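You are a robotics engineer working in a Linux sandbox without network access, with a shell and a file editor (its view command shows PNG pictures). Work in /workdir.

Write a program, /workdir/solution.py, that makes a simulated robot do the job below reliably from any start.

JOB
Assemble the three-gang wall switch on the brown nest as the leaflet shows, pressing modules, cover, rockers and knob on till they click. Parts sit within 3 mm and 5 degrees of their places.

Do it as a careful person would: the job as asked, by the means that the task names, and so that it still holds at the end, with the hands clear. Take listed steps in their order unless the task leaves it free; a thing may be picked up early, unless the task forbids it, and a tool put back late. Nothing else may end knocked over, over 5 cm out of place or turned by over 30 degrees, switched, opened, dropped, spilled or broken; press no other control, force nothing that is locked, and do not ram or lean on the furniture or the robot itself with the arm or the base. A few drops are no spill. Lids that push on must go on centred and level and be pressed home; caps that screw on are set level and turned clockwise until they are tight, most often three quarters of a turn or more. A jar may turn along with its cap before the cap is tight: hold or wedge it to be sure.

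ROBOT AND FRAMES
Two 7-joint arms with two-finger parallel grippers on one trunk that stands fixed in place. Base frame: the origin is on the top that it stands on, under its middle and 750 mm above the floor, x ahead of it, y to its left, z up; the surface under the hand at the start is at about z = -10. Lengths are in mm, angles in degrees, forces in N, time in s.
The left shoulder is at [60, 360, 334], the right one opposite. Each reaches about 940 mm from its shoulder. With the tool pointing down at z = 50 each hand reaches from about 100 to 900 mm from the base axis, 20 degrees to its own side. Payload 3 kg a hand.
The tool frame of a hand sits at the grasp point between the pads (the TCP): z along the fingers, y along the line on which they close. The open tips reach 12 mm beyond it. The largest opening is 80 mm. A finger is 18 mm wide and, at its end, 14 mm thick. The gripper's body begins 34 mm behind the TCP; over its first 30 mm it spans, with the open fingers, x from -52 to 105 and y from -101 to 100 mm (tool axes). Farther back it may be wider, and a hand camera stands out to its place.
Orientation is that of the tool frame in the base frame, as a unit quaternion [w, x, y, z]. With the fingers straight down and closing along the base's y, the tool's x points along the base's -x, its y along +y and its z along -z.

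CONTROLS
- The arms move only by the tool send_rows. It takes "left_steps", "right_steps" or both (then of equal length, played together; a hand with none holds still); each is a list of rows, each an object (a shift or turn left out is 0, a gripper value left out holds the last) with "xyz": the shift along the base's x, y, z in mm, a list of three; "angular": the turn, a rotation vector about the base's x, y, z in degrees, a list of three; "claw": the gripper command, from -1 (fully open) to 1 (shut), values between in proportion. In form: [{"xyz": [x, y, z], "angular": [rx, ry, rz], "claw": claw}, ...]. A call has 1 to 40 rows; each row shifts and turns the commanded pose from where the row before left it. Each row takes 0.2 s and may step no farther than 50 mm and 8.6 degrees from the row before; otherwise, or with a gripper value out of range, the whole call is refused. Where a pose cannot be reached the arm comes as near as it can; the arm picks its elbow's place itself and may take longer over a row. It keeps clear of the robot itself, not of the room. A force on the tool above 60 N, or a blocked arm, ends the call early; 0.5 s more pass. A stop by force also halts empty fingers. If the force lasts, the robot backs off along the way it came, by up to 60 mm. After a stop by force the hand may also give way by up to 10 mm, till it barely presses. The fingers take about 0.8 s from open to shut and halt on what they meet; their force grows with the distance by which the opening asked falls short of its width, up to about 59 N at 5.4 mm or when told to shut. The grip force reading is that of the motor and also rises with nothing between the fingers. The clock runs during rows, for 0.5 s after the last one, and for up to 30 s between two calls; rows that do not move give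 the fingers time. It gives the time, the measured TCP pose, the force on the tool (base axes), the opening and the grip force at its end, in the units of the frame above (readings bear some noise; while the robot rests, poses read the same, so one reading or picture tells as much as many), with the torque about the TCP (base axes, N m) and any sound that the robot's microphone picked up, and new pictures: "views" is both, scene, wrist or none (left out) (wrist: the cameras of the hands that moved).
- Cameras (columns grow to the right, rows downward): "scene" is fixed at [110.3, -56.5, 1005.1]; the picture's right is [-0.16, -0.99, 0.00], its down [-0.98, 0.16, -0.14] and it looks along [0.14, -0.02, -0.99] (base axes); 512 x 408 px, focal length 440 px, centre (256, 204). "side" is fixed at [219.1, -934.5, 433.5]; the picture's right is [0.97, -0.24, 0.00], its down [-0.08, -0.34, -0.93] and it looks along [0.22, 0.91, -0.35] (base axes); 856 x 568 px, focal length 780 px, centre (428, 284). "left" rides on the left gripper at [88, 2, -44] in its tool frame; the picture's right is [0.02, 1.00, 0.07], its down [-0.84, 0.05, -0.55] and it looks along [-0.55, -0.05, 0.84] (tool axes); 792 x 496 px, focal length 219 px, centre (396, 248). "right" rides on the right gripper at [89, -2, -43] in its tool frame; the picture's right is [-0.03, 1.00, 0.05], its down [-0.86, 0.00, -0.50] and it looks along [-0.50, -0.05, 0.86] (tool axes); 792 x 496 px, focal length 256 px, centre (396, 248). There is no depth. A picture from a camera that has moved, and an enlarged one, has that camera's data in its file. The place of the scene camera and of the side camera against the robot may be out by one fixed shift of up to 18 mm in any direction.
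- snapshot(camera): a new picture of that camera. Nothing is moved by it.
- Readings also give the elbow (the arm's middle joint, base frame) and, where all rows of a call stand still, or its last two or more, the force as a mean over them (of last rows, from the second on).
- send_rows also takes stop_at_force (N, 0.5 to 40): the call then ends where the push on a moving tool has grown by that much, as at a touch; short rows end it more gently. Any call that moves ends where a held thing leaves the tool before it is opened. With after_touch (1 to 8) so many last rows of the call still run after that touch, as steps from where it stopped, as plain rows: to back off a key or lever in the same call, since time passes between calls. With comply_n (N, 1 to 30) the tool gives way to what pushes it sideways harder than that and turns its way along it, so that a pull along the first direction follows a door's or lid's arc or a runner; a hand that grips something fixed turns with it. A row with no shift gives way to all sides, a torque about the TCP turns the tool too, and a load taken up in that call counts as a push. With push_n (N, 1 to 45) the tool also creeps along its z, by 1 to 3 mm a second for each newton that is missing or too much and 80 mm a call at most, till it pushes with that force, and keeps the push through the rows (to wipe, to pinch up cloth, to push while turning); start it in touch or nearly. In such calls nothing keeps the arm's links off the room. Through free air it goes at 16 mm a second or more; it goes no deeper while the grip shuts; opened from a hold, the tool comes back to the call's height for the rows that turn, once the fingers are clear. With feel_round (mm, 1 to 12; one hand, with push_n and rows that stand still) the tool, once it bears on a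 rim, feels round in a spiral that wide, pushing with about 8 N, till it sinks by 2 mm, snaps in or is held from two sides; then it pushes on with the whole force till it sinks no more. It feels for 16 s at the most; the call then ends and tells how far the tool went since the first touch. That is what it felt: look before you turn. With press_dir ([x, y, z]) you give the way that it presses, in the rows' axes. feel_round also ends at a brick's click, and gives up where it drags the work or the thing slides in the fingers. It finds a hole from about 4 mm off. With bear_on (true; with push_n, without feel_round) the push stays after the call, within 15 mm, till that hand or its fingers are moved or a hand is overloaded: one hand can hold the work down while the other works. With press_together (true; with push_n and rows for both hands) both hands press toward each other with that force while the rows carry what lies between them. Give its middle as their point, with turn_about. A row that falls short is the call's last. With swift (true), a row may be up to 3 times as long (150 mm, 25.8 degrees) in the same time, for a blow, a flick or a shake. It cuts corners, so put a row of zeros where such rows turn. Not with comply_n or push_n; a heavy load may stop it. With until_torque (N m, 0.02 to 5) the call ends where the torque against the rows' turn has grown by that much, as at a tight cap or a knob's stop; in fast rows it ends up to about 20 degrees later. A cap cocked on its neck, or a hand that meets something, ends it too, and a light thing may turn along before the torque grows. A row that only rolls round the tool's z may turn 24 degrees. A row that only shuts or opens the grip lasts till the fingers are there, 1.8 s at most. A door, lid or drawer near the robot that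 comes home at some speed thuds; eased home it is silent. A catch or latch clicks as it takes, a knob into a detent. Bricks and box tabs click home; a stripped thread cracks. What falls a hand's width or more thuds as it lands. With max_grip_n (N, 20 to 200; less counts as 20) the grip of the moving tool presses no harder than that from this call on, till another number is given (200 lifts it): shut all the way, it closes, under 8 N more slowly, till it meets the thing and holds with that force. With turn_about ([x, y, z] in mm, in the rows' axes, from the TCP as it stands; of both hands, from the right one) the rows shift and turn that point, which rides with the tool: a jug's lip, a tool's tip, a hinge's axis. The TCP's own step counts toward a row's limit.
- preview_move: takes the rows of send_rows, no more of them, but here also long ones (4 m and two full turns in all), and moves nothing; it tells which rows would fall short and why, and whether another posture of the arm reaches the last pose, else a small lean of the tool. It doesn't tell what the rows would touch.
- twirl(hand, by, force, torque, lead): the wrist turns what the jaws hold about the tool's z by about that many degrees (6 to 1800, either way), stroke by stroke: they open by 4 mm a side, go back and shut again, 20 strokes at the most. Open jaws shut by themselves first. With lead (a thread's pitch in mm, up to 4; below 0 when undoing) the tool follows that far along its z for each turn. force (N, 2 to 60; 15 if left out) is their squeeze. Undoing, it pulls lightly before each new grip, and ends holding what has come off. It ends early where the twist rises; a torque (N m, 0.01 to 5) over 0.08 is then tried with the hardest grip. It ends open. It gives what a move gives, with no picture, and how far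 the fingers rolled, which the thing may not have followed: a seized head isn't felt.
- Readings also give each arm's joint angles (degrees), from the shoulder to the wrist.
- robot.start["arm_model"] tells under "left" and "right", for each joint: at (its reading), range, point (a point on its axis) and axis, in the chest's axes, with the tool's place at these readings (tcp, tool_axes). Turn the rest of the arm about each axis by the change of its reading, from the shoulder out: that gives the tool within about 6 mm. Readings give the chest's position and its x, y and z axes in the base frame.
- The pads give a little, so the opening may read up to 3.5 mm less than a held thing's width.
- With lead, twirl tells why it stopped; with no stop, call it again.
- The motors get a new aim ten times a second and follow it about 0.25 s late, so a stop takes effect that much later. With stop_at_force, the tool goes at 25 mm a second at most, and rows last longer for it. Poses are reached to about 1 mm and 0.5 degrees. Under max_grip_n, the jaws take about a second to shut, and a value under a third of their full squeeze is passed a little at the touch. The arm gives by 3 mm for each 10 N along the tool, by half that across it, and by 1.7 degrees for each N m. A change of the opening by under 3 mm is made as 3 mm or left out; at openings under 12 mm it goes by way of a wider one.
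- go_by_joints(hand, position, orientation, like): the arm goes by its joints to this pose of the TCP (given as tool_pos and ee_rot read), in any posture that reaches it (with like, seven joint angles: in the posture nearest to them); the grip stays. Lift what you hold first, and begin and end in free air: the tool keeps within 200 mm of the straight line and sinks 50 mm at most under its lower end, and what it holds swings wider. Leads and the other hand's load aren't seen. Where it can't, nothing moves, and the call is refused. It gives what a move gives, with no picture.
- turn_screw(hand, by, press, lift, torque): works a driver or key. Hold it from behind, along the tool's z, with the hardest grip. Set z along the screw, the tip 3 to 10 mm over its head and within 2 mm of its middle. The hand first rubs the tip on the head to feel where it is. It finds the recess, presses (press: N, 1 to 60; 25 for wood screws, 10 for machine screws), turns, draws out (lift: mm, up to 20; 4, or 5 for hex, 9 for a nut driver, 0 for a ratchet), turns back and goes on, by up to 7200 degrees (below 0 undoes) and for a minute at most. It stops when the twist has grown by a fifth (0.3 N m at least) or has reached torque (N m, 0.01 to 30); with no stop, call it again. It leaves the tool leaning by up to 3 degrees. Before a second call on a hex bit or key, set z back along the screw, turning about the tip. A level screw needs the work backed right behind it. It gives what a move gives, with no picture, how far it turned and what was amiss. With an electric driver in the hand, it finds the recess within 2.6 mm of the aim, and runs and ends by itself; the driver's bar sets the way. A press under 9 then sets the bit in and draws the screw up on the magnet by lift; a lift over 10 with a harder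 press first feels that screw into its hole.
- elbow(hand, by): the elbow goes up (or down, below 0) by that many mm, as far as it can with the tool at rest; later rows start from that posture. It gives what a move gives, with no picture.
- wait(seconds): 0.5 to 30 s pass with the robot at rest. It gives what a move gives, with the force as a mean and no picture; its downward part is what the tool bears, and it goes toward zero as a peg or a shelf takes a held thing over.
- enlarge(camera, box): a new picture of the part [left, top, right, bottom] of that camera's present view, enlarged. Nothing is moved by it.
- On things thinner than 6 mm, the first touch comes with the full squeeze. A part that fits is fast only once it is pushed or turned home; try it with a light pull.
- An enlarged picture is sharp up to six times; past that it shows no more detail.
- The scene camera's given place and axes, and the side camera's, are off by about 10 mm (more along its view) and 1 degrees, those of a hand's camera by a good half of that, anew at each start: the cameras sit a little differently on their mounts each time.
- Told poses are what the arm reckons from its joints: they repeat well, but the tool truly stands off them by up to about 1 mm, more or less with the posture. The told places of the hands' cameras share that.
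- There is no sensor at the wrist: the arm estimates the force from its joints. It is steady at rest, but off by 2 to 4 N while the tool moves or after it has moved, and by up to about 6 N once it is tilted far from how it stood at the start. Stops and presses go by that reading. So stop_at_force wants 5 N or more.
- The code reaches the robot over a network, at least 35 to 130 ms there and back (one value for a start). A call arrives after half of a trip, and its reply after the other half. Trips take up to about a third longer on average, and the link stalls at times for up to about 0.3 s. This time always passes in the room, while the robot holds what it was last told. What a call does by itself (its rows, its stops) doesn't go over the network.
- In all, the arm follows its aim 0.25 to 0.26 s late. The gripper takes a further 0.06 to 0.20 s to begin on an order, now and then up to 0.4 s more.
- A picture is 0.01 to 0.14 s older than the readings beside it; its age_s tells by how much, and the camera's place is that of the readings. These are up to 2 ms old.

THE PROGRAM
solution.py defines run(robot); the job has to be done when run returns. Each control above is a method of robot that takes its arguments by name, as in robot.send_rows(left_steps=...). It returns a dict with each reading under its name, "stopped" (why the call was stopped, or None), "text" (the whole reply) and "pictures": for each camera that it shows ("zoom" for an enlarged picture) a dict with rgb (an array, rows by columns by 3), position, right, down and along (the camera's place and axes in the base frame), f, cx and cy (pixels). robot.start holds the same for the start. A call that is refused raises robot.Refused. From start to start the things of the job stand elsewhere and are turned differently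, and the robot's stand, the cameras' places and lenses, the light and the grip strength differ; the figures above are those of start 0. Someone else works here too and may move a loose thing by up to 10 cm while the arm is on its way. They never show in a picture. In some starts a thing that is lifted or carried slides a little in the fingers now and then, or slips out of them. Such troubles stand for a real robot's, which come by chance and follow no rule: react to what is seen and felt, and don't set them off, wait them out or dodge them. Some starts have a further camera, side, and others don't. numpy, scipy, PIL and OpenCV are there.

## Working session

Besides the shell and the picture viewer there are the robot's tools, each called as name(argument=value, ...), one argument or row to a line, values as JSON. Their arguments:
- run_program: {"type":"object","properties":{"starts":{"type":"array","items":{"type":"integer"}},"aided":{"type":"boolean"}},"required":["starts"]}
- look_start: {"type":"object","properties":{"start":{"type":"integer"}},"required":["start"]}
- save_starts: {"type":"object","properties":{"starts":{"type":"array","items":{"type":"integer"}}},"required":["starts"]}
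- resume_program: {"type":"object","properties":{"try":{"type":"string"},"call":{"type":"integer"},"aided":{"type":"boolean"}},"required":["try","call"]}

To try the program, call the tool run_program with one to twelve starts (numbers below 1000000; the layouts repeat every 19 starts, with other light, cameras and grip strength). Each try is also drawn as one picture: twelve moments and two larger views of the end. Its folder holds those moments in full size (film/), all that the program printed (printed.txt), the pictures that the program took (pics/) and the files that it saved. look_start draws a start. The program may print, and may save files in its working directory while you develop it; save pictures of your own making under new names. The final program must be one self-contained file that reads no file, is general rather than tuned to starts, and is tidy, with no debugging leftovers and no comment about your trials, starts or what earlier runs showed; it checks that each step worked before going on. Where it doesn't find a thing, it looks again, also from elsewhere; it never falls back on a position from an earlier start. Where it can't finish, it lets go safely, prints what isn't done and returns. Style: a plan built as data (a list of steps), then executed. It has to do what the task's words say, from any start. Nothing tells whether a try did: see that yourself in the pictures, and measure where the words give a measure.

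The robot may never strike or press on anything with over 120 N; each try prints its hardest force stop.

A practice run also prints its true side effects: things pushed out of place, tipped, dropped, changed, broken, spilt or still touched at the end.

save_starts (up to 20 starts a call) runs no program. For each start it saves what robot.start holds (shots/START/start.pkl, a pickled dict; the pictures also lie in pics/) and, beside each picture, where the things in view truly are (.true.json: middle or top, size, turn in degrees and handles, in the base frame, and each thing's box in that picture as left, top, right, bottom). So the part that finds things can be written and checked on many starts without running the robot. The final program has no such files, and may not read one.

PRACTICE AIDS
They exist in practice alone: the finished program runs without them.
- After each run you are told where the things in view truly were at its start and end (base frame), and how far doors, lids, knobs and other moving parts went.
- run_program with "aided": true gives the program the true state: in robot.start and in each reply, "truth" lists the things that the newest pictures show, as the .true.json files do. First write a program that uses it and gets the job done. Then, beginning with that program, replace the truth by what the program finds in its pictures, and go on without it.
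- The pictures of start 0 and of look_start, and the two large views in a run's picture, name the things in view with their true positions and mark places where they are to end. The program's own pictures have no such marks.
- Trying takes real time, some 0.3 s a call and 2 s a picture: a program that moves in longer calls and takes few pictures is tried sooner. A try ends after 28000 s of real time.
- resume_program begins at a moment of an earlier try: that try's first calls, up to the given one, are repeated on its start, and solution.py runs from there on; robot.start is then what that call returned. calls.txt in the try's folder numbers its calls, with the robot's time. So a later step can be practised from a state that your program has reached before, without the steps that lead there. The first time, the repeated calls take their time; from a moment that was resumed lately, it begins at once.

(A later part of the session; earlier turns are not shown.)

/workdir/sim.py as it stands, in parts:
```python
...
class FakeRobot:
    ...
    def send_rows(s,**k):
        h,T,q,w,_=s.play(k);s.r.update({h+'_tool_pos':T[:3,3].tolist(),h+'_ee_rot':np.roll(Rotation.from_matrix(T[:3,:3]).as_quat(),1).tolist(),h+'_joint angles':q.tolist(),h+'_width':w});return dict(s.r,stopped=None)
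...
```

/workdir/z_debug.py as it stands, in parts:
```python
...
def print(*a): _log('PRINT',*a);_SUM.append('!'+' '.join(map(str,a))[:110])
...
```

```bash
cd /workdir && cat src/c_fit.py src/d_colour.py; cat z_debug.py; cat ed.py dl.sh lv.py mk.sh
```

```text
# ----------------------------------------------------------------------------------------------
# Fitting shapes to pictures
# ----------------------------------------------------------------------------------------------


class View:
    """A picture with its camera's pose (x right, y down, z ahead), the shapes that screen parts of it,
    its colour cast and the tint that the mat has in it."""

    def __init__(self, rgb, pose, focal, centre, screens=(), cast=0.0, mat=None):
        self.rgb, self.pose, self.focal, self.cast, self.mat = rgb, pose, focal, cast, mat
        self.centre, self.screens = np.array(centre, float), list(screens)
        self.size = np.array(rgb.shape[1::-1])
        self.slopes = {}

    def project(self, points):
        seen = apply(inv(self.pose), points)
        return self.centre + self.focal * seen[..., :2] / np.maximum(seen[..., 2:], 1e-3)

    def rays(self, pixels):
        flat = (np.asarray(pixels, float) - self.centre) / self.focal
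        return np.concatenate([flat, np.ones_like(flat[..., :1])], -1) @ self.pose[:3, :3].T

    def on_level(self, pixels, z):
        rays = self.rays(pixels)
        return self.pose[:3, 3] + rays * (z - self.pose[2, 3]) / np.minimum(rays[..., 2:], -1e-3)

    def pixels_per_mm(self, point):
        return self.focal / max(apply(inv(self.pose), point)[2], 1.0)

    def contains(self, pixels, margin=0):
        return np.all((pixels >= margin) & (pixels <= self.size - 1 - margin), -1)

    def hidden(self, points, screens):
        covered = np.zeros(len(points), bool)
        for shape, pose in screens:
            origin = apply(inv(pose), self.pose[:3, 3])
            rays = apply(inv(pose), points) - origin
            near = norm(np.cross(rays, shape.middle - origin)) < shape.radius * norm(rays)
            if near.any():
                covered[near] |= shape.cast(origin, rays[near])[0] < 1 - 0.3 / norm(rays[near])
        return covered

    @cached_property
    def smooth(self):
        return cv2.GaussianBlur(self.rgb.astype(np.float32), (0, 0), np.clip(self.focal / 800, 0.6, 1.5))

    def tones(self, pixels):
        """Red over green, blue over green and lightness, as logarithms, less the camera's cast."""
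        columns, rows = np.moveaxis(np.clip(pixels + 0.5, 0, self.size - 1).astype(int), -1, 0)
        red, green, blue = np.moveaxis(np.log(self.smooth[rows, columns] + 4), -1, 0)
        return np.stack([red - green, blue - green, (red + green + blue) / 3], -1) - self.cast

    def slope(self, blur):
        """The colour steps along the picture's columns and rows, at this blur in pixels."""
        if blur not in self.slopes:
            tone = np.log(cv2.GaussianBlur(self.rgb.astype(np.float32), (0, 0), 0.7) + 20)
            tone = cv2.GaussianBlur(tone, (0, 0), blur)
            gain = np.hypot(blur, 1.0) * 2.5 / 8
            self.slopes[blur] = [gain * cv2.Sobel(tone, cv2.CV_32F, *axis) for axis in ((1, 0), (0, 1))]
        return self.slopes[blur]


def render(view, shape, pose, pixels):
    """The index of the shape's solid that each pixel shows, or -1."""
    back = inv(pose)
    origin, rays = apply(back, view.pose[:3, 3]), view.rays(pixels) @ back[:3, :3].T
    near = norm(np.cross(rays, shape.middle - origin)) < shape.radius * norm(rays)
    solids = np.full(near.shape, -1)
    if near.any():
        depth, solid = shape.cast(origin, rays[near])
        solids[near] = np.where(np.isfinite(depth), solid, -1)
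    return solids


def sample(image, pixels):
    pixels = pixels.astype(np.float32)
    return cv2.remap(image, pixels[..., 0], pixels[..., 1], cv2.INTER_LINEAR)


class EdgeProbe:
    """The edges that one view shows across the visible edges of a shape at a supposed pose."""

    def __init__(self, view, shape, pose, reach, grain):
        self.view = view
        points, tangents, normals = shape.edge_samples
        facing = np.einsum("nij,nj->ni", normals, apply(inv(pose), view.pose[:3, 3]) - points) > 0
        rim = facing[:, 0] != facing[:, 1]
        bend = np.einsum("ni,ni->n", normals[:, 0], normals[:, 1])
        world = apply(pose, points)
        use = (rim | (bend < 0.9)) & view.contains(view.project(world), 4)
        others = [screen for screen in view.screens if screen[0] is not shape]
        use[use] = ~view.hidden(world[use], [(shape, pose), *others])
        self.index = np.flatnonzero(use)
        self.points = points[use]
        if not use.any():
            return
        self.pixels = view.project(world[use])
        along = view.project(apply(pose, self.points + 0.1 * tangents[use])) - self.pixels
        self.scale = view.pixels_per_mm(apply(pose, shape.middle))
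        self.weight = np.clip(norm(along) / (0.1 * self.scale), 0.05, 1)
        along /= norm(along)[:, None] + 1e-9
        self.across = along[:, ::-1] * [1, -1]
        sides = [render(view, shape, pose, self.pixels + side * self.scale * self.across) for side in (-0.2, 0.2)]
        self.weight *= np.where(np.minimum(*sides) < 0, 1.0, 0.4)
        blur = max(0.7, round(2 * grain * self.scale) / 2)
        pace = max(0.5, blur / 2)
        count = int(reach * self.scale / pace) + 3
        self.pace = pace / self.scale
        self.offsets = np.arange(-count, count + 1) * self.pace
        line = self.pixels[:, None] + self.scale * self.offsets[:, None] * self.across[:, None]
        taps = np.linspace(-0.4, 0.4, 5) * shape.spacing * self.scale
        dx, dy = (np.mean([sample(image, line + tap * along[:, None]) for tap in taps], 0)
                  for image in view.slope(blur))
        step, skew = (norm(dx * way[:, None, :1] + dy * way[:, None, 1:]) for way in (self.across, along))
        before, after = np.roll(step, 1, 1), np.roll(step, -1, 1)
        peak = (step > before) & (step >= after)
        peak[:, [0, -1]] = False
        strength = step ** 2 / (step ** 2 + 0.12 ** 2) * np.clip(1 - 4 * (skew / (step + 1e-6)) ** 2, 0, 1)
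        self.strength = np.where(peak, strength, 0)
        bow = np.minimum(before - 2 * step + after, -1e-6)
        self.places = self.offsets + self.pace * np.clip((before - after) / (2 * bow), -0.5, 0.5)

    def moves(self, pose):
        """How far each sample moves across its edge if the shape has this pose."""
        pixels = self.view.project(apply(pose, self.points))
        return np.einsum("ni,ni->n", pixels - self.pixels, self.across) / self.scale

    def support(self, width):
        """For each sample and offset, how near and how clear the next edge is."""
        taps = np.arange(-int(3 * width / self.pace), int(3 * width / self.pace) + 1) * self.pace
        return np.exp(ndimage.grey_dilation(np.log(self.strength + 1e-3), mode="nearest",
                                            structure=-0.5 * (taps[None] / width) ** 2))

    def nearest(self, moves, width):
        """The likeliest edge for each sample: its offset and its support."""
        support = self.strength * np.exp(-0.5 * ((self.places - moves[:, None]) / width) ** 2)
        best = (np.arange(len(moves)), support.argmax(1))
        return self.places[best], support[best]


def align(sights, spread, reach):
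    """Finds the small correction that best lays shapes' edges onto the edges in pictures.

    sights: (view, shape, function from the correction to the shape's pose) for each shape seen.
    spread: how large each entry of the correction may be; reach: how far edges may be off, in mm.
    Returns the correction and the share of the edges that the pictures bear out.
    """
    spread = np.array(spread, float)
    free = np.flatnonzero(spread)
    value, quality = np.zeros(len(spread)), 0.0
    random = np.random.default_rng(0)
    for stage, span in enumerate((reach, max(reach / 3, 1.0), 1.0)):
        probes, slopes = [], []
        for view, shape, pose_at in sights:
            probe = EdgeProbe(view, shape, pose_at(value), span, min(span / 8, 0.1 + span / 25))
            if len(probe.points):
                probes.append(probe)
                slopes.append(np.stack([100 * probe.moves(pose_at(value + 0.01 * spread * unit))
                                        for unit in np.eye(len(spread))[free]], 1))
        if not probes:
            return value, 0.0
        slope, weight = np.vstack(slopes), np.concatenate([probe.weight for probe in probes])
        fine = max(0.2, 0.8 / max(probe.scale for probe in probes))
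        change = np.zeros(len(free))
        if stage == 0:
            tries = np.vstack([change, random.uniform(-1, 1, (4000, len(free)))])
            for width, scatter in ((span / 5, 0.25), (span / 7, 0.15), (span / 10, 0.08), (span / 14, 0)):
                score = np.zeros(len(tries))
                for probe, part in zip(probes, slopes):
                    support = probe.support(max(width, fine)) * probe.weight[:, None]
                    support[:, [0, -1]] = 0
                    cell = ((part @ tries.T - probe.offsets[0]) / probe.pace + 0.5).astype(int)
                    score += np.take_along_axis(support, cell.clip(0, support.shape[1] - 1), 1).sum(0)
                best = tries[np.argsort(-score)[:30]]
                change = best[0]
                tries = np.vstack([best, np.repeat(best, 50, 0) + random.normal(0, scatter, (1500, len(free)))])
        for width in np.geomspace(max(span / 8, 1.5 * fine), max(span / 16, fine), 6):
            found = [probe.nearest(part @ change, width) for probe, part in zip(probes, slopes)]
            places, support = (np.concatenate(column) for column in zip(*found))
            trust = slope.T * (weight * support / (4 * width ** 2))
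            change = np.linalg.solve(trust @ slope + np.eye(len(free)),
                                     trust @ places - value[free] / spread[free])
            quality = weight @ support / weight.sum()
        value[free] += change * spread[free]
    return value, quality


def fit_pose(views, shape, pose, spread, reach):
    """The pose near the given one at which the views show the shape, and how well they do."""
    value, quality = align([(view, shape, lambda by: nudge(pose, by)) for view in views], spread, reach)
    return nudge(pose, value), quality


# ----------------------------------------------------------------------------------------------
# Finding things by their colours
# ----------------------------------------------------------------------------------------------

# The palest and the deepest tint of each colour, and its range of lightness against the mat's.
COLOURS = {
    "teal": ((-0.9, -0.06), (-1.8, -0.15), (-0.4, 1.2)),
    "black": ((0.06, -0.05), (-0.06, 0.08), (-2.5, -0.25)),
    "grey": ((0.06, -0.05), (-0.08, 0.1), (-0.6, 0.6)),
    "steel": ((0.08, -0.08), (-0.08, 0.08), (-0.3, 1.3)),
    "white": ((0.08, -0.1), (-0.08, 0.06), (0.0, 2.5)),
    "orange": ((0.5, -0.45), (0.8, -1.4), (-0.8, 1.2)),
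    "amber": ((0.3, -0.4), (0.45, -1.6), (-1.3, 1.5)),
    "red": ((0.4, 0.0), (1.8, 0.0), (-1.2, 1.2)),
    "blue": ((-0.25, 0.35), (-0.75, 0.65), (-1.2, 1.0)),
    "tan": ((0.12, -0.2), (0.26, -0.65), (-0.8, 1.3)),
    "brown": ((0.28, -0.1), (0.6, -0.36), (-1.6, 0.4)),
}
NEUTRAL = {"black", "grey", "steel", "white"}


def likeness(view, pixels):
    """For each colour and the mat, how well the pixels pass for it, from 0 to 1."""
    colours = {**COLOURS, "mat": (0.5 * view.mat, 1.5 * view.mat, (-1.6, 0.8))}
    tones, misfits = view.tones(pixels), []
    for pale, deep, (darkest, lightest) in colours.values():
        way, tint = np.subtract(deep, pale), tones[..., :2] - pale
        along = np.clip(tint @ way / (way @ way), 0, 1)[..., None] * way
        light = tones[..., 2] - np.clip(tones[..., 2], darkest, lightest)
        misfits.append((norm(tint - along) / (0.06 + 0.12 * norm(along + pale))) ** 2 + (light / 0.2) ** 2)
    least = np.min(misfits, 0)
    return dict(zip(colours, np.exp((least - misfits) / 2 - (least / 12) ** 2).astype(np.float32)))


def unexplained(view, pixels):
    """Which pixels show something other than the shapes that the view is known to have in it."""
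    seen, clear = likeness(view, pixels), view.contains(pixels)
    for shape, pose in view.screens:
        colours = {solid.colour for solid in shape.solids}
        colours |= NEUTRAL if colours & NEUTRAL else set()
        fits = None in colours or np.max([seen[colour] for colour in colours], 0) > 0.15
        clear &= ~(fits & (render(view, shape, pose, pixels) >= 0))
    return clear


def match_colours(view, shape, poses, slack, credit):
    """Slides poses that lie at one place, by up to slack, to where the view has the shape's colours.

    Returns for each pose how well its colours match there, from 0 to 1, and the pose as slid.
    Pixels that other things may account for match with the given credit.
    """
    middle = apply(poses[0], shape.middle)
    cell = shape.radius / 19
    steps = int(slack / cell)
    offsets = np.arange(-23 - steps, 24 + steps) * cell * view.pixels_per_mm(middle)
    offsets *= norm(view.rays(view.project(middle)))
    pixels = view.project(middle) + lattice(offsets, offsets)
    clear = unexplained(view, pixels).astype(np.float32)
    seen = {colour: match * clear for colour, match in likeness(view, pixels).items()}
    colours = np.array([solid.colour for solid in shape.solids] + [""])
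    own = np.max([seen[colour] for colour in colours[:-1]], 0)

    def total(image, mask):
        return cv2.matchTemplate(image, mask.astype(np.float32), cv2.TM_CCORR)

    matches = []
    for pose in poses:
        drawn = colours[render(view, shape, pose, pixels[steps:steps + 47, steps:steps + 47])]
        inside = drawn != ""
        halo = cv2.dilate(inside.astype(np.uint8), disc(2)) > inside
        hits = sum(total(seen[colour] + credit * (1 - clear), drawn == colour) for colour in set(colours[:-1]))
        score = hits / (inside.sum() + 1 + total(own, halo))
        column, row = np.unravel_index(score.argmax(), score.shape)
        centre = apply(pose, shape.middle)
        slid = view.on_level(view.project(centre) + offsets[[23 + column, 23 + row]], centre[2])
        matches.append((float(score.max()), shift(*(slid - centre)) @ pose if steps else pose))
    return matches


def agreement(view, shape, pose):
    return match_colours(view, shape, [pose], 0, 0.7)[0][0]


def patches(match, others, radius):
    """The cells of a map, best first, around which a patch of about this radius stands alone."""
    contrast = cv2.GaussianBlur(match, (0, 0), 0.5 * radius) - cv2.GaussianBlur(others, (0, 0), 1.1 * radius)
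    cells = np.argwhere((contrast == cv2.dilate(contrast, disc(radius))) & (contrast > 0.06))
    return sorted(map(tuple, cells), key=lambda cell: -contrast[cell])




# ---- debug tail (not part of the final program)
import pickle as _pk, time as _tm, builtins as _bi, traceback as _tb
np.set_printoptions(precision=1,suppress=True,linewidth=200)
_T0=_tm.time();_F=open('debug.txt','w');_V=[];_FITS=[];_J=[];_SUM=[]
def _log(*a): _bi.print('%4.0f'%(_tm.time()-_T0),*a,file=_F,flush=True)
def print(*a): _log('PRINT',*a);_SUM.append('!'+' '.join(map(str,a))[:110])
def _wrap(owner,name,after):
    f=owner[name] if isinstance(owner,dict) else getattr(owner,name)
    def g(*a,**k):
        r=f(*a,**k);after(r,*a,**k);return r
    owner.__setitem__(name,g) if isinstance(owner,dict) else setattr(owner,name,g)
def _p(T): return 'None' if T is None else '%s yaw%.1f tilt%.1f'%(T[:3,3],heading(T[:3,1])-90,np.degrees(np.arccos(np.clip(rigid(T)[2,2],-1,1))))
def _tp(T): return '%s yaw%.0f tilt%.0f'%(T[:3,3],heading(T[:3,1])-90,np.degrees(np.arcsin(np.clip(T[2,0],-1,1))))
def _look(v,h,*a,**k): v.id=len(_V);_V.append(dict(jpg=cv2.imencode('.png',v.rgb)[1],pose=v.pose,focal=v.focal,centre=v.centre,cast=v.cast,mat=v.mat,tool=h.pose,width=h.opening,side=h.side))
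_wrap(Hand,'look',_look)
def _name(shape):
    for t in([*_J[0].bench.things.values(),_J[0].bench.stand,_J[0].bench.leaflet] if _J else []):
        if t.shape is shape: return t.name
    return [k for k,v in globals().items() if v is shape][0]
def _align(r,sights,spread,reach):
    v,sh,f=sights[-1];n=_name(sh)
    _FITS.append(dict(view=v.id,name=n,pose=f(r[0]),start=f(0*r[0]),q=r[1],screens=[(_name(s),p) for s,p in v.screens],spread=spread,reach=reach))
    if _tb.extract_stack(limit=4)[0].name!='judge': _log('   fit#%d v%d'%(len(_FITS)-1,v.id),n,'q%.2f'%r[1],r[0])
_wrap(globals(),'align',_align)
def _judge(r,s,v,t,poses,*a):
    k=[i for i in range(len(_FITS)-len(poses),len(_FITS)) if np.allclose(_FITS[i]['pose'],r[1])] if len(poses) else []
    _log('  judge',_tb.extract_stack(limit=3)[0].name,t.name,'v%d'%v.id,'%.2f'%r[0],*(['fit#%d q%.2f'%(k[0],_FITS[k[0]]['q']),_p(r[1]),'d',(r[1]-_FITS[k[0]]['start'])[:3,3]] if k else []))
_wrap(Scout,'judge',_judge)
def _call(r,s,c,**k):
    if c=='preview_move' and 'every row is in reach' not in r['text']: _log('  preview',r['text'][:260])
    if c in('send_rows','go_by_joints','elbow','wait'):
        h='left' if 'left_steps' in k or k.get('hand')=='left' else 'right';rows=k.get(h+'_steps',[]);o={a:b for a,b in k.items() if a not in(h+'_steps','max_grip_n')}
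        _log('   ',c[:4],h[0],len(rows),o or '','t%.0f'%r['clock'],r[h+'_tool_pos'],'F',r[h+'_ft_force'],'w',r[h+'_width'],('q %s'%np.round(r[h+'_joint angles']).astype(int)) if len(rows)>8 or not rows else '',r.get('heard') or '',('STOP '+r['stopped'][:120]) if r['stopped'] else '')
        if r.get('heard'): _SUM.append(str(r['heard'])+str(k.get('push_n','')))
_wrap(Link,'call',_call)
_wrap(Job,'__init__',lambda r,j,*a:_J.append(j))
_wrap(Job,'feel_table',lambda r,j:_log('TABLE',j.bench.table))
_wrap(Job,'find_things',lambda r,j:(_log('SIZE',j.bench.size),_SUM.append('table %.1f size %.3f'%(j.bench.table,j.bench.size)),[_log('FOUND',t.name,_p(t.pose)) for t in j.bench.things.values()]))
_wrap(globals(),'read_order',lambda r,*a:(_log('ORDER',r),_SUM.append(''.join(n[0] for n in r or '?'))))
def _nm(r,s,part,seat,*a):
    m=r[0];_log('MOVE',part.name,m.hand.side,'seat' if m.to_seat else 'DETOUR','cost %.1f'%m.cost,'w%.0f'%m.grip.width,'take',_tp(m.take),'put',_tp(m.goal@m.grip.hold),len(r[1]))
_wrap(Planner,'next_move',_nm)
_wrap(Job,'pick',lambda r,j,p,m:_SUM.append(p.name[:4]+':'+m.hand.side[0].upper()+('' if m.to_seat else '~')))
_wrap(Job,'carry_out',lambda r,j,s:_log('DONE',s.part))
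_run=run
def run(robot):
    try: _run(robot)
    finally:
        b=_J[0].bench
        _pk.dump(dict(views=_V,fits=_FITS,ground=b.ground.astype(np.float16),table=b.table,size=b.size,nest=b.nest.pose,leaflet=b.leaflet.pose,stand=b.stand.pose),open('log.pkl','wb'))
        _bi.print(' '.join(_SUM),'| %.0f s'%(_tm.time()-_T0))
def sub(f,*pairs):
    s=open('/workdir/src/'+f).read()
    for a,b in zip(pairs[::2],pairs[1::2]):
        assert s.count(a)==1,(f,a,s.count(a));s=s.replace(a,b)
    open('/workdir/src/'+f,'w').write(s)
def between(f,a,b,new):
    s=open('/workdir/src/'+f).read();assert s.count(a)==1,(a,s.count(a));i=s.index(a);j=s.index(b,i+1) if b else len(s)
    open('/workdir/src/'+f,'w').write(s[:i]+new+s[j:])
# compact log:  sh dl.sh RUN 'sedrange'
sed -n "$2p" runs/$1/debug.txt | grep -v -E "send . 1  t" | sed -E 's/row [0-9, ]+\(/(/; s/STOP stopped in row/STOP/; s/ \((left|right) hand\): the force on the tool changed.*//; s/ +/ /g; s/, /,/g; s/stop_at_force/saf/; s/[{}'"'"']//g; s/send //; s/ module//; s/judge //' | cut -c1-${3:-170}
"""viewer: python3 lv.py RUN f12 v30 ...  -> v/l.png"""
from dev import *
def load(run):
    d=glob.glob('/workdir/runs/'+run+'*')[0] if not run.startswith('/') else run
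    L=pickle.load(open(d+'/log.pkl','rb'));L['dir']=d;return L
TH=make_things()
def shape_of(n):
    if n in TH: return TH[n].shape
    if n=='stand': return stand_shape()
    if n=='leaflet': return leaflet_shape()
    return globals()[n]
def getview(L,i,screens=None):
    v=L['views'][i];V=View(cv2.imdecode(v['jpg'],1),v['pose'],v['focal'],v['centre'],[],v['cast'],v['mat'])
    V.screens=[(shape_of(n),p) for n,p in screens] if screens else [(s,v['tool']@p) for p in finger_poses(v['width']) for s in(FINGER,KNUCKLE)]+[(PALM,v['tool'])]
    V.tool=v['tool'];V.width=v['width'];return V
def getfit(L,k):
    f=L['fits'][k];return getview(L,f['view'],f['screens']),shape_of(f['name']),f
def label(im,t):
    im=np.ascontiguousarray(im);cv2.putText(im,t,(4,16),0,.55,(0,0,0),3);cv2.putText(im,t,(4,16),0,.55,(255,255,0),1);return im
def sheet(ims,out='v/l.png',cols=None,w=None):
    cols=cols or (1 if len(ims)==1 else 2 if len(ims)<=4 else 3 if len(ims)<=9 else 4);w=w or min(792,1400//cols);h=int(w*496/792)
    S=np.zeros((h*-(-len(ims)//cols),w*cols,3),np.uint8)
    for i,(im,t) in enumerate(ims):
        s=min(w/im.shape[1],h/im.shape[0]);im=label(cv2.resize(im,None,fx=s,fy=s,interpolation=cv2.INTER_AREA)[:h,:w],t)
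        S[i//cols*h:i//cols*h+im.shape[0],i%cols*w:i%cols*w+im.shape[1]]=im
    cv2.imwrite('/workdir/'+out,S[...,::-1])
if __name__=='__main__':
    ims=[]
    for a in sys.argv[1:]:
        if a[0] not in 'fvs': L=load(a);continue
        k=int(a[1:])
        if a[0]=='v': ims.append((getview(L,k).rgb,a))
        else:
            V,sh,f=getfit(L,k);ims.append((overlay(V,[(sh,f['pose' if a[0]=='f' else 'start'])],crop=False),'%s %s q%.2f'%(a,f['name'],f['q'])))
    sheet(ims)
cat src/*.py z_debug.py > solution.py; python3 -m pyflakes solution.py 2>/dev/null | head; python3 -c "import ast;ast.parse(open(\"solution.py\").read())"
```

```bash
cd /workdir && sh dl.sh 018_start7 '/DONE grid/,/DONE cover/' 150 | head -150
```

```text
 77 DONE grid frame
 78 MOVE dimmer right seat cost 2.6 w46 take [ 333.8 -295.5 14.8] yaw-157 tilt-24 put [ 325.6 -111.4 40.9] yaw84 tilt63 29
 81 r 30 t94 [334.2,-295.8,53.6] F [-1.4,1.1,1.6] w 28.4 q [ -68 33 70 156 -51 52 -151] 
 82 r 2 t95 [334.1,-295.8,53.6] F [-1.4,1.1,1.6] w 51.4 
 83 check dimmer v33 0.70 fit#84 q0.81 [ 331.6 -297.7 9.5] yaw23.4 tilt86.4 d [ 2.5 -0.2 -1.6]
 83 check dimmer v33 0.53 fit#86 q0.71 [ 335.3 -296.6 9.9] yaw23.5 tilt70.0 d [2.2 0.5 0.7]
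 83 r 2 t96 [335.7,-295.9,38.4] F [-1.3,1.0,1.6] w 51.4 
 85 r 7 saf: 7 t101 [336.4,-295.8,13.5] F [-1.9,0.1,1.7] w 51.4 
 87 r 2 t102 [336.4,-295.7,13.5] F [-2.1,0.1,1.9] w 46.0 
 94 r 23 t108 [324.3,-111.1,71.6] F [-2.2,1.0,-2.5] w 45.9 q [ 14 44 43 120 -43 99 6] 
 95 fit#87 v34 dimmer q0.79 [ 1.6 -0.6 -1.1 0.6 -0.3 1.2 0. ]
 95 fit#88 v34 grid frame q0.71 [ 0.6 -0.4 0.5 0. 0. 0.1 0. ]
 96 r 2 t110 [326.0,-112.3,71.6] F [-2.6,1.4,-2.4] w 45.9 
 98 r 4 saf: 8 t111 [325.7,-110.6,59.6] F [-2.7,2.3,-1.7] w 45.9 
 99 fit#89 v35 dimmer q0.80 [ 0.1 -0. -0. 0.1 0. 0.2 0. ]
 99 fit#90 v35 grid frame q0.70 [-0.1 -0.4 -0. 0. 0. 0. 0. ]
 106 r 5 saf: 9 t117 [326.1,-111.4,52.3] F [-1.4,2.5,1.6] w 45.9 
 107 r 2 t118 [326.1,-111.3,51.3] F [-1.9,2.2,-1.0] w 51.9 
 108 r 2 t119 [326.0,-111.6,81.5] F [-1.7,1.5,-1.5] w 51.9 
 108 fit#91 v36 dimmer q0.64 [ 0.5 0.3 11.9 0.1 3.9 -0.1 0. ]
 108 fit#92 v36 dimmer q0.64 [ 0.6 0.2 3. -0. 3.8 -0.1 0. ]
 108 fit#93 v36 dimmer q0.64 [-0.1 -0.3 -0.6 0.4 4. -0.1 0. ]
 108 fit#94 v36 grid frame q0.76 [-0.5 0.2 0.2 0. 0. -0.1 0. ]
 110 r 12 t123 [324.4,-115.6,91.5] F [-0.4,1.0,0.7] w 51.9 q [-41 12 75 161 -37 20 -16] 
 111 r 2 t125 [324.5,-115.6,91.4] F [-0.5,1.0,0.8] w 11.2 
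 113 r 10 saf: 6 t128 [325.3,-115.0,63.3] F [-1.9,1.0,0.2] w 11.2 q [-22 17 52 158 -51 18 -5] STOP stopped in
 136 r 4 push_n: 12,feel_round: 3 t146 [324.6,-117.2,62.5] F [3.1,-2.2,8.1] w 11.4 
 138 r 5 push_n: 15 t147 [324.5,-116.9,61.8] F [2.1,-3.4,15.2] w 11.4 
 139 r 5 push_n: 30 t148 [323.3,-117.6,58.1] F [-2.7,-1.5,7.3] w 11.2 snap STOP stopped in (right hand): the force on the tool passed its limit at 142
 140 r 3 t150 [324.5,-116.5,102.8] F [-1.1,1.4,0.2] w 11.2 
 140 fit#95 v37 dimmer q0.73 [ 1.1 -0.2 0.7 0.2 -0. -0.1 0. ]
 140 fit#96 v37 dimmer q0.44 [ 1.8 5.1 -7.7 0.2 -0.4 -0.4 0. ]
 140 fit#97 v37 dimmer q0.39 [-2. -2.7 0.6 6.4 -4.2 0. 0. ]
 141 fit#98 v37 grid frame q0.64 [ 1.1 0.3 -0.5 0. 0. -0.1 0. ]
 141 DONE dimmer
 141 preview right hand would fall short: (row 15: the arm would meet the robots body; short by 19.0 mm and 3.0 degrees; no clear posture reaches the 
 141 preview right hand would fall short: (row 17: the arm would meet the robots body; short by 17.0 mm and 3.0 degrees; no clear posture reaches the 
 142 preview right hand would fall short: (row 20: the arm would meet the robots body; short by 20.0 mm and 5.0 degrees; no clear posture reaches the 
 142 preview right hand would fall short: (row 22: the arm would meet the robots body; short by 26.0 mm and 6.0 degrees; no clear posture reaches the 
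 144 MOVE heater right DETOUR cost 12.4 w26 take [ 208.9 -381.7 16.6] yaw-22 tilt48 put [ 324.9 -232.9 15. ] yaw-90 tilt48 17
 146 r 18 t156 [209.9,-382.4,54.4] F [-1.4,1.7,2.3] w 11.2 q [-81 18 56 166 -14 54 15] 
 147 r 2 t158 [210.0,-382.4,54.4] F [-1.4,1.7,2.3] w 32.2 
 147 check heater v38 0.70 fit#99 q0.73 [ 220.6 -381.8 10.7] yaw67.8 tilt87.0 d [ 0.7 -0.6 -0.7]
 147 check heater v38 0.70 fit#101 q0.73 [ 220.7 -381.8 10.6] yaw67.8 tilt87.0 d [ 0. -0. -0.]
 148 r 2 t159 [208.8,-382.5,39.2] F [-2.0,1.1,1.9] w 32.2 
 149 r 6 saf: 7 t162 [209.6,-381.5,16.0] F [-1.5,1.2,1.2] w 32.2 
 150 r 2 t163 [209.7,-381.5,16.1] F [-1.5,1.2,1.3] w 25.8 
 153 r 13 t167 [326.4,-233.3,28.3] F [-2.0,0.5,-1.5] w 25.8 q [-78 55 58 171 17 -4 46] 
 154 fit#102 v39 heater q0.75 [-1. 0.9 -0.2 0.2 0.2 0.3 0. ]
 155 r 7 saf: 9 t169 [326.3,-232.8,15.9] F [-2.2,-0.1,-0.9] w 25.8 
 156 r 2 t170 [326.2,-232.9,15.9] F [-2.2,0.0,-0.8] w 31.8 
 156 r 2 t171 [325.6,-234.0,45.4] F [-2.6,-0.1,-0.7] w 31.8 
 157 preview right hand would fall short: (row 30: the arm would meet the robots body; short by 6.0 mm and 4.0 degrees; another posture of the arm rea
 158 MOVE heater right seat cost 4.2 w46 take [ 334.8 -243. 14.4] yaw-180 tilt-27 put [ 324.5 -132.5 41.4] yaw84 tilt60 38
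 162 r 39 t182 [336.1,-244.0,52.9] F [-1.7,1.4,1.2] w 31.8 q [ -62 39 68 153 -42 50 -132] 
 163 r 2 t184 [336.1,-243.9,52.9] F [-1.6,1.4,1.2] w 51.8 
 164 check heater v40 0.60 fit#103 q0.80 [ 331.9 -244.9 9.3] yaw0.2 tilt86.6 d [ 2.4 -1.9 -0.5]
 164 check heater v40 0.60 fit#105 q0.80 [ 331.9 -244.9 9.3] yaw0.2 tilt86.6 d [0. 0. 0.]
 164 r 2 t185 [337.6,-244.8,37.3] F [-1.8,1.5,1.6] w 51.8 
 165 r 6 saf: 7 t187 [337.7,-245.2,14.0] F [-1.7,1.5,2.2] w 51.8 
 166 r 2 t188 [337.5,-245.2,13.9] F [-1.7,1.3,2.3] w 45.4 
 172 r 22 t194 [322.9,-132.8,81.5] F [-1.5,2.0,-0.9] w 45.4 q [ 15 35 39 127 -40 92 2] 
 173 fit#106 v41 heater q0.77 [ 0. 0.2 -0.5 0.2 -0.2 1. 0. ]
 173 fit#107 v41 dimmer q0.66 [-0.1 0.1 1.4 0. 0. 0. 0. ]
 174 r 2 t195 [325.4,-133.3,81.9] F [-1.1,1.7,-0.6] w 45.4 
 176 r 5 saf: 8 t197 [323.8,-131.9,62.7] F [-1.4,1.0,-1.0] w 45.4 
 177 fit#108 v42 heater q0.75 [ 0.2 -0. -0.1 0. 0.2 0.1 0. ]
 177 fit#109 v42 dimmer q0.67 [ 0.3 0.1 -1. 0. 0. -0. 0. ]
 178 r 2 t198 [324.6,-132.9,62.9] F [-1.1,0.8,-0.8] w 45.4 
 179 r 1 saf: 8 t199 [324.4,-133.1,61.7] F [-1.1,1.0,-0.7] w 45.4 
 180 fit#110 v43 heater q0.72 [-0.5 0. 0.3 -0.5 0.9 -0.6 0. ]
 180 fit#111 v43 dimmer q0.66 [-0.1 0.1 -0. 0. 0. 0. 0. ]
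 186 r 6 saf: 9 t204 [325.1,-133.0,51.8] F [-2.2,1.0,1.8] w 45.4 
 187 r 2 t205 [324.9,-132.9,50.9] F [-0.8,1.2,-1.3] w 51.4 
 187 r 2 t206 [324.8,-132.6,81.3] F [-1.5,1.7,-1.1] w 51.4 
 188 fit#112 v44 heater q0.74 [ 0.1 -0.5 9.8 1.2 -0. 0.1 0. ]
 188 fit#113 v44 heater q0.74 [ 0.1 -0.5 0.8 1.2 -0.1 0.1 0. ]
 188 fit#114 v44 heater q0.74 [-0.5 -0.2 0.3 1. 0.2 0.2 0. ]
 188 fit#115 v44 dimmer q0.62 [-0.2 -0.1 1. 0. 0. 0.2 0. ]
 189 r 11 t209 [323.9,-136.6,90.8] F [-1.6,0.5,-0.2] w 51.4 q [-17 0 57 166 -1 15 -43] 
 190 r 2 t211 [324.1,-136.5,90.8] F [-1.9,0.5,0.4] w 8.8 
 192 r 10 saf: 6 t214 [323.8,-136.2,62.3] F [-1.2,1.3,0.4] w 8.8 q [ -6 10 38 163 -34 11 -20] STOP stopped in
 194 r 5 push_n: 15 t215 [324.3,-136.2,57.0] F [-4.5,-1.4,14.2] w 8.8 snap 
 195 r 3 t217 [323.8,-136.2,99.9] F [-1.6,1.1,0.7] w 8.8 
 196 fit#116 v45 heater q0.73 [ 0.5 -0.7 -0.5 -0.2 0.1 0.4 0. ]
 196 fit#117 v45 heater q0.35 [ 1. 3.6 -10.1 -9.8 1. 0.4 0. ]
 196 fit#118 v45 heater q0.40 [ 1.9 -2.8 -3.4 -11.6 1.7 1. 0. ]
 196 fit#119 v45 dimmer q0.57 [ 0.2 -0.4 -1.4 0. 0. 0.2 0. ]
 196 DONE heater
 198 MOVE light right DETOUR cost 8.3 w46 take [410.5 -29.6 13.1] yaw-170 tilt0 put [431.1 -21.1 13.2] yaw-225 tilt0 16
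 199 r 17 t223 [410.5,-29.5,50.8] F [-2.4,0.6,1.6] w 8.8 q [ -12 36 49 135 -56 32 -108] 
 200 r 2 t224 [410.5,-29.6,50.7] F [-2.3,0.6,1.5] w 51.4 
 201 check light v46 0.78 fit#120 q0.83 [416.1 -29.1 9.3] yaw-170.0 tilt87.3 d [ 1.8 -0.1 -0.4]
 201 check light v46 0.78 fit#122 q0.84 [416.1 -29.1 9.3] yaw-170.0 tilt87.4 d [-0. 0. 0.]
 202 r 2 t225 [412.8,-30.4,37.7] F [-1.8,1.7,1.6] w 51.4 
 203 r 7 saf: 7 t228 [412.3,-30.3,12.9] F [-1.2,1.4,1.3] w 51.4 
 204 r 2 t230 [412.3,-30.3,13.0] F [-1.3,1.4,1.4] w 46.0 
 207 r 12 t233 [430.5,-20.5,26.0] F [-1.7,0.5,-0.2] w 46.0 q [ 1 36 36 131 -49 27 -58] 
 207 fit#123 v47 light q0.78 [-0.3 0.6 -0.7 -0.8 -0.4 -0.4 0. ]
 209 r 7 saf: 9 t235 [430.4,-20.8,12.9] F [-0.9,0.9,0.4] w 46.0 
 210 r 2 t236 [430.4,-20.7,12.9] F [-0.9,0.9,0.6] w 52.0 
 210 r 2 t237 [430.5,-20.9,42.9] F [-1.5,1.6,-0.1] w 52.0 
 215 r 30 t245 [248.4,-618.8,380.9] F [-1.7,2.0,0.6] w 52.0 q [-75 -46 17 150 13 75 -21] 
 215 MOVE light left DETOUR cost 3.9 w46 take [430.2 -20.2 14.3] yaw-45 tilt-24 put [228. -68. 24.4] yaw-135 tilt47 30
 218 l 31 t252 [430.3,-20.1,51.8] F [0.4,-0.2,1.5] w 30.0 q [ 51 29 -9 142 -18 -15 18] 
 218 l 2 t254 [430.3,-20.0,51.8] F [0.5,-0.1,1.4] w 52.0 
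 219 check light v48 0.57 fit#124 q0.70 [432.9 -23. 10. ] yaw-224.3 tilt86.5 d [-0.9 0.8 0.3]
 219 check light v48 0.58 fit#126 q0.70 [432.9 -23. 10.1] yaw-224.3 tilt86.4 d [-0. 0. 0.]
 220 l 2 t255 [429.5,-19.4,38.8] F [-0.3,0.1,1.6] w 52.0 
 221 l 7 saf: 7 t257 [430.0,-19.6,14.1] F [0.5,-0.8,1.9] w 52.0 
 222 l 2 t258 [430.0,-19.6,14.2] F [0.5,-0.8,2.0] w 45.4 
 226 l 20 t263 [228.4,-67.8,37.5] F [0.3,1.7,1.5] w 45.4 q [ 56 37 26 120 -54 74 -15] 
 227 fit#127 v49 light q0.77 [-0. 0.4 -0.1 0.3 -0.7 1.3 0. ]
 228 l 7 saf: 9 t266 [228.8,-67.7,24.3] F [-0.2,2.1,4.6] w 45.4 
 230 l 2 t267 [228.7,-67.7,24.2] F [0.2,0.9,0.7] w 51.4 
 231 l 2 t268 [228.9,-67.1,52.6] F [-0.9,1.3,-1.3] w 51.4 
 231 MOVE light left seat cost 1.8 w46 take [229. -67. 23.5] yaw-135 tilt0 put [328.7 -93.3 42.9] yaw-96 tilt0 8
 232 l 9 t271 [228.5,-67.6,61.6] F [0.1,-0.5,1.0] w 51.4 q [ 25 24 37 142 -39 23 -38] 
 233 check light v50 0.64 fit#128 q0.76 [226.8 -69.9 16.8] yaw44.4 tilt0.2 d [-2.2 -2.9 0.4]
 233 check light v50 0.63 fit#130 q0.74 [226.7 -70.1 16.6] yaw44.7 tilt0.3 d [-0. -0. -0.]
 233 l 2 t273 [227.0,-69.3,43.4] F [1.5,-0.6,2.0] w 51.4 
 235 l 5 saf: 7 t275 [226.8,-69.9,23.9] F [-0.3,-0.3,1.8] w 51.4 
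 235 l 2 t276 [226.4,-70.1,24.0] F [-0.4,-0.5,1.4] w 45.1 
 238 l 11 t280 [328.7,-93.9,82.7] F [0.1,0.0,2.2] w 45.1 q [ 26 26 31 130 -27 30 -17] 
 239 fit#131 v51 light q0.70 [-0.4 -0.2 0.3 -0.1 0.1 -0.1 0. ]
 239 fit#132 v51 heater q0.58 [-0. 0.3 0.8 0. 0. 0.1 0. ]
 240 l 2 t281 [328.6,-92.9,82.5] F [0.1,-0.3,1.9] w 45.1 
 242 l 5 saf: 8 t282 [328.8,-93.1,64.4] F [0.4,0.7,2.3] w 45.1 
 243 fit#133 v52 light q0.73 [ 0.2 -0. -0.1 -0. 0.2 -0. 0. ]
 243 fit#134 v52 heater q0.54 [-0.3 0.9 0.5 0. 0. 0.1 0. ]
 254 l 8 saf: 9 t292 [328.6,-92.7,51.1] F [-0.2,-2.3,3.9] w 45.1 
 256 l 2 t293 [328.6,-93.0,50.2] F [0.6,-1.4,1.6] w 51.1 
 256 l 2 t294 [328.0,-92.5,79.8] F [-0.9,-1.1,-0.8] w 51.1 
 257 fit#135 v53 light q0.69 [ 0.1 -0.5 6.4 -0.3 -2.4 0. 0. ]
 257 fit#136 v53 light q0.69 [ 0.1 -0.5 -2.7 -0.3 -2.4 0. 0. ]
 257 fit#137 v53 light q0.69 [-0.1 -0.1 -0.2 -0.2 -2.5 -0.2 0. ]
 257 fit#138 v53 heater q0.56 [ 0.4 -0.2 -0.1 0. 0. -0.1 0. ]
 258 l 4 t296 [328.4,-92.4,91.8] F [0.0,-1.9,-0.4] w 51.1 
 259 l 2 t298 [328.3,-92.5,91.7] F [0.1,-1.9,-0.4] w 10.1 
 260 l 10 saf: 6 t301 [328.6,-93.3,64.0] F [0.5,0.1,1.9] w 10.1 q [ 28 29 29 130 -30 28 -16] STOP stopped in
 262 l 5 push_n: 15 t302 [329.8,-93.2,61.4] F [0.4,1.4,13.3] w 10.1 
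 265 l 5 push_n: 30 t304 [329.9,-93.3,56.8] F [-4.6,6.2,31.6] w 10.2 snap 
 266 l 3 t305 [329.3,-92.2,90.1] F [-0.5,-0.1,-0.4] w 10.1 
 267 fit#139 v54 light q0.63 [-0.2 -0.7 -0.2 -1.7 -0.2 0.2 0. ]
 267 fit#140 v54 light q0.41 [ 1.4 0.3 -4.8 9.1 0.3 -1.4 0. ]
 267 fit#141 v54 light q0.63 [ 0.1 -0.3 -6.7 -1.5 2.1 0.1 0. ]
 267 fit#142 v54 heater q0.57 [-0.4 0.3 0.3 0. 0. 0. 0. ]
 267 DONE light
 267 MOVE cover frame left seat cost 2.1 w18 take [385.6 62.9 14.5] yaw-66 tilt0 put [ 294. -110.7 48.7] yaw-96 tilt0 9
 269 l 10 t309 [384.9,63.4,52.5] F [-1.3,-0.8,0.8] w 10.1 q [ 17 20 21 147 -24 16 -6] 
```

```bash
cd /workdir && ls runs | tr '\n' ' '; grep -H -E "snap" runs/*/debug.txt | sed -E 's/ +/ /g; s/, /,/g; s/STOP stopped in row.*limit/LIMIT/; s/STOP stopped.*/STOP/; s/runs.//; s/.debug.txt//' | cut -c1-150; for r in 018_start2 018_start7; do grep -n -E "push_n" runs/$r/calls.txt | cut -c1-160 | head -8; done
```

```text
002_start0 003_start0 004_start0 005_start0 005_start10 005_start15 005_start4 006_start1 006_start10 006_start11 006_start14 006_start19 006_start2 006_start29 006_start3 006_start5 006_start6 007_start0 008_start0 009_start0 010_start0 011_start0 012_start0 013_start0 014_start0 015_start5 016_start2 016_start3 016_start7 017_start3 018_start2 018_start3 018_start7 015_start5: 154 send l 4 {'push_n': 32} t190 [343.2,-42.5,58.2] F [-1.8,6.8,27.8] w 11.5 snap 
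016_start2: 123 send r 4 {'push_n': 22} t161 [304.2,5.4,52.5] F [-3.3,-0.8,13.4] w 12.5 snap 
016_start7: 103 send r 4 {'push_n': 22} t121 [325.6,-114.1,58.0] F [-4.1,-3.8,28.0] w 11.2 snap 
018_start2: 135 send r 5 {'push_n': 30} t142 [300.5,4.8,52.6] F [-0.1,0.6,2.2] w 12.3 snap LIMIT at 86 N (the readings are from after the stop); th
018_start2: 181 send r 5 {'push_n': 30} t199 [304.6,-16.8,51.5] F [0.3,-0.9,1.0] w 9.7 snap LIMIT at 60 N (the readings are from after the stop); th
018_start2: 243 send r 5 {'push_n': 30} t258 [307.0,25.5,51.0] F [-5.1,-2.5,31.4] w 10.3 snap 
018_start2: 309 send r 8 {'stop_at_force': 6} t315 [304.0,5.3,50.1] F [-1.8,0.8,0.2] w 52.0 snap STOP
018_start2: 363 send l 7 {'stop_at_force': 6} t371 [304.5,-17.1,56.7] F [-0.2,1.4,0.7] w 13.5 snap STOP
018_start2: 385 send l 7 {'stop_at_force': 6} t397 [302.8,26.2,56.6] F [-0.6,0.3,0.0] w 13.6 snap STOP
018_start2: 417 send l 5 {'push_n': 45} t429 [304.4,3.7,66.0] F [-9.1,11.1,45.6] w 0.0 snap 
018_start3: 188 send l 5 {'push_n': 30} t215 [348.3,9.0,48.8] F [-0.1,3.4,22.0] w 11.2 snap 
018_start3: 260 send l 5 {'push_n': 30} t302 [349.5,-10.4,47.8] F [-7.1,8.6,29.4] w 9.6 snap 
018_start3: 313 send l 5 {'push_n': 30} t356 [352.3,33.8,47.8] F [-3.8,6.9,21.6] w 9.8 snap 
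018_start3: 386 send l 8 {'stop_at_force': 6} t424 [348.1,10.5,46.7] F [0.0,1.1,-1.4] w 50.2 snap STOP
018_start3: 442 send l 7 {'stop_at_force': 6} t475 [347.4,-10.8,53.0] F [0.1,1.7,-0.3] w 12.8 snap STOP
018_start3: 463 send l 7 {'stop_at_force': 6} t500 [346.6,31.4,53.4] F [1.4,1.6,0.6] w 12.8 snap STOP
018_start3: 506 send l 5 {'push_n': 45} t540 [347.2,9.8,61.8] F [-5.6,12.5,45.8] w 0.0 snap 
018_start7: 139 send r 5 {'push_n': 30} t148 [323.3,-117.6,58.1] F [-2.7,-1.5,7.3] w 11.2 snap LIMIT at 142 N (the readings are from after the stop); 
018_start7: 194 send r 5 {'push_n': 15} t215 [324.3,-136.2,57.0] F [-4.5,-1.4,14.2] w 8.8 snap 
018_start7: 265 send l 5 {'push_n': 30} t304 [329.9,-93.3,56.8] F [-4.6,6.2,31.6] w 10.2 snap 
018_start7: 295 send l 5 {'push_n': 45} t339 [327.3,-114.6,55.2] F [-5.0,11.8,44.2] w 51.9 snap 
018_start7: 328 send l 5 {'push_n': 45} t374 [324.4,-137.6,60.8] F [-4.3,12.5,45.1] w 13.4 snap 
018_start7: 357 send l 5 {'push_n': 30} t407 [328.6,-92.7,61.3] F [-2.1,7.0,30.1] w 13.4 snap 
018_start7: 384 send l 8 {'stop_at_force': 6} t438 [326.4,-114.3,72.7] F [-0.8,0.4,0.8] w 0.0 snap STOP
```

```bash
cd /workdir && sed -n 95,125p runs/018_start7/calls.txt | cut -c1-140; grep -h "STOP" runs/018_start7/debug.txt | head -3 | sed 's/.*STOP//'
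```

```text
95 108.3 s enlarge
96 109.5 s send_rows
97 110.9 s send_rows
98 111.0 s enlarge
99 112.0 s send_rows
100 112.8 s send_rows
101 113.6 s send_rows
102 114.5 s send_rows
103 115.3 s send_rows
104 116.9 s send_rows
105 118.2 s send_rows
106 119.2 s send_rows
107 119.3 s enlarge
108 119.8 s preview_move
109 122.8 s send_rows
110 125.0 s send_rows
111 125.9 s send_rows
112 128.4 s send_rows
113 145.6 s send_rows
114 147.2 s send_rows
115 148.3 s send_rows
116 149.6 s send_rows
117 149.7 s enlarge
118 150.4 s preview_move
119 150.5 s preview_move
120 150.6 s preview_move
121 150.8 s preview_move
122 152.1 s preview_move
123 152.2 s preview_move
124 156.4 s send_rows
125 157.9 s send_rows
 stopped in row 7 (right hand): the force on the tool changed by as much as was asked; the commanded pose now lies on the
 stopped in row 9 (right hand): the force on the tool changed by as much as was asked; the commanded pose now lies on the
 stopped in row 3 (right hand): the force on the tool passed its limit at 142 N (the readings are from after the stop); t
```

```bash
cd /workdir && cat > solution.py <<'E'
import numpy as np
def run(robot):
    def S(rows,**k):
        r=robot.send_rows(right_steps=rows,**k);print(len(rows),k or '',round(r['clock'],1),r['right_tool_pos'],r['right_ft_force'],r.get('heard') or '',(r['stopped'] or '')[30:100]);return r
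    S([{'xyz':[0.3,0.3,-13]}]*2+[{}])
    for i in range(14):
        r=S([{'xyz':[0,0,-0.4]}]*4)
        if r.get('heard') or r['stopped'] or r['right_ft_force'][2]>50: break
    print(r['text'][:600])
E
```

```text
(no output)
```

resume_program(
  try="018_start7",
  call=111,
  aided=true,
)

```text
start 7: the program ran to its end; ended at 136 s after 7 calls; force stops 0; side effects: ms dimmer is still touched; picture: runs/019_start7/film.png
truly, at the start (base frame, mm): grid frame middle [284.0, 61.0, 13.0], turned -96.0 degrees; light switch module middle [420.0, -28.0, 9.0], turned 10.0 degrees; dimmer module middle [331.0, -298.0, 9.0], turned -157.0 degrees; heater switch module middle [220.0, -386.0, 9.0], turned -112.0 degrees; cover frame middle [416.0, 76.0, 4.0], turned -65.0 degrees; white rocker middle [238.0, -259.0, 3.0], turned -86.0 degrees; red rocker middle [296.0, -445.0, 3.0], turned 115.0 degrees; dimmer knob middle [151.0, -204.0, 5.0], turned 14.0 degrees; boxed wall switch middle [564.0, -558.0, 91.0], turned -145.0 degrees; boxed wall switch middle [565.0, -560.0, 54.0], turned -148.0 degrees; switch leaflet middle [615.0, -137.0, 140.0], turned -94.0 degrees; boxed wall switch middle [566.0, -561.0, 17.0], turned -151.0 degrees
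truly, at the end (base frame, mm): grid frame middle [326.0, -115.0, 34.0], turned -96.0 degrees; light switch module middle [420.0, -28.0, 9.0], turned 10.0 degrees; dimmer module middle [327.0, -115.0, 37.0], turned 84.0 degrees; heater switch module middle [220.0, -386.0, 9.0], turned -112.0 degrees; cover frame middle [416.0, 76.0, 4.0], turned -65.0 degrees; white rocker middle [238.0, -259.0, 3.0], turned -86.0 degrees; red rocker middle [296.0, -445.0, 3.0], turned 115.0 degrees; dimmer knob middle [151.0, -204.0, 5.0], turned 14.0 degrees; switch leaflet middle [615.0, -137.0, 140.0], turned -94.0 degrees
3  127.1 [325.6, -114.5, 65.7] [-1.2, 1.0, 2.3]  
4  128.5 [325.9, -114.6, 65.0] [-1.1, 0.7, 3.7]  
4  130.0 [326.0, -114.6, 63.9] [-1.4, 0.1, 6.1]  
4  131.4 [326.0, -114.2, 63.2] [-1.6, -0.2, 9.4]  
4  132.8 [325.8, -114.2, 62.1] [-2.7, -1.0, 14.6]  
4  134.2 [326.0, -114.1, 59.7] [-1.8, -0.1, 9.7]  
4  135.7 [326.0, -114.6, 57.8] [-2.2, 0.7, 9.3] snap 
clock: 135.7
left_tool_pos: [250.6, 619.5, 379.3]
left_ee_rot: [0.0, -0.384, 0.923, 0.002]
left_ft_force: [0.5, 0.0, 0.6]
left_torque: [0.08, 0.22, 0.07]
left_width: 30.0
left_finger_force: 0.1
left_joint angles: [-12.9, -52.3, -32.0, 149.2, -25.5, 79.5, 16.3]
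left_elbow: [-151.9, 355.9, 583.1]
right_tool_pos: [326.0, -114.6, 57.8]
right_ee_rot: [-0.001, -0.67, 0.742, -0.001]
right_ft_force: [-2.2, 0.7, 9.3]
right_torque: [-0.37, -0.27, 0.12]
right_width: 11.2
right_finger_force: 0.0
right_joint angles: [-18.9, 18.1, 49.4, 157.4, -53.1, 17.4, -3.2]
right_elbow: [221.8, -348.9, 618.1]
right joi
```

```bash
cd /workdir && cat > solution.py <<'E'
import numpy as np
def run(robot):
    def S(rows,**k):
        r=robot.send_rows(right_steps=rows,**k);print(len(rows),k or '',round(r['clock'],1),r['right_tool_pos'],r['right_ft_force'],r.get('heard') or '',(r['stopped'] or '')[30:100]);return r
    S([{'xyz':[0.3,0.3,-13]}]*2+[{}])
    S([{'xyz':[0,0,-0.4]}]*12)
    S([{}]*5,push_n=30)
E
```

```text
(no output)
```

resume_program(
  try="018_start7",
  call=111,
  aided=true,
)

```text
start 7: the program ran to its end; ended at 132 s after 3 calls; force stops 0; side effects: ms dimmer is still touched; picture: runs/020_start7/film.png
truly, at the start (base frame, mm): grid frame middle [284.0, 61.0, 13.0], turned -96.0 degrees; light switch module middle [420.0, -28.0, 9.0], turned 10.0 degrees; dimmer module middle [331.0, -298.0, 9.0], turned -157.0 degrees; heater switch module middle [220.0, -386.0, 9.0], turned -112.0 degrees; cover frame middle [416.0, 76.0, 4.0], turned -65.0 degrees; white rocker middle [238.0, -259.0, 3.0], turned -86.0 degrees; red rocker middle [296.0, -445.0, 3.0], turned 115.0 degrees; dimmer knob middle [151.0, -204.0, 5.0], turned 14.0 degrees; boxed wall switch middle [564.0, -558.0, 91.0], turned -145.0 degrees; boxed wall switch middle [565.0, -560.0, 54.0], turned -148.0 degrees; switch leaflet middle [615.0, -137.0, 140.0], turned -94.0 degrees; boxed wall switch middle [566.0, -561.0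, 17.0], turned -151.0 degrees
truly, at the end (base frame, mm): grid frame middle [326.0, -114.0, 34.0], turned -96.0 degrees; light switch module middle [420.0, -28.0, 9.0], turned 10.0 degrees; dimmer module middle [327.0, -114.0, 37.0], turned 84.0 degrees; heater switch module middle [220.0, -386.0, 9.0], turned -112.0 degrees; cover frame middle [416.0, 76.0, 4.0], turned -65.0 degrees; white rocker middle [238.0, -259.0, 3.0], turned -86.0 degrees; dimmer knob middle [151.0, -204.0, 5.0], turned 14.0 degrees; switch leaflet middle [615.0, -137.0, 140.0], turned -94.0 degrees
3  127.1 [325.6, -114.5, 65.7] [-1.2, 1.0, 2.3]  
12  130.1 [325.9, -114.5, 63.1] [-1.9, -0.6, 9.7]  
5 {'push_n': 30} 131.8 [326.1, -114.1, 57.9] [-3.8, -0.4, 32.2] snap
```

```bash
cd /workdir && cat > solution.py <<'E'
import numpy as np
def run(robot):
    def S(rows,**k):
        r=robot.send_rows(right_steps=rows,**k);print(len(rows),k or '',round(r['clock'],1),r['right_tool_pos'],r['right_ft_force'],r.get('heard') or '',(r['stopped'] or '')[30:100]);return r
    for i in range(14):
        r=S([{'xyz':[0,0,-0.4]}]*4)
        if r.get('heard') or r['stopped'] or r['right_ft_force'][2]>50: break
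E
```

```text
(no output)
```

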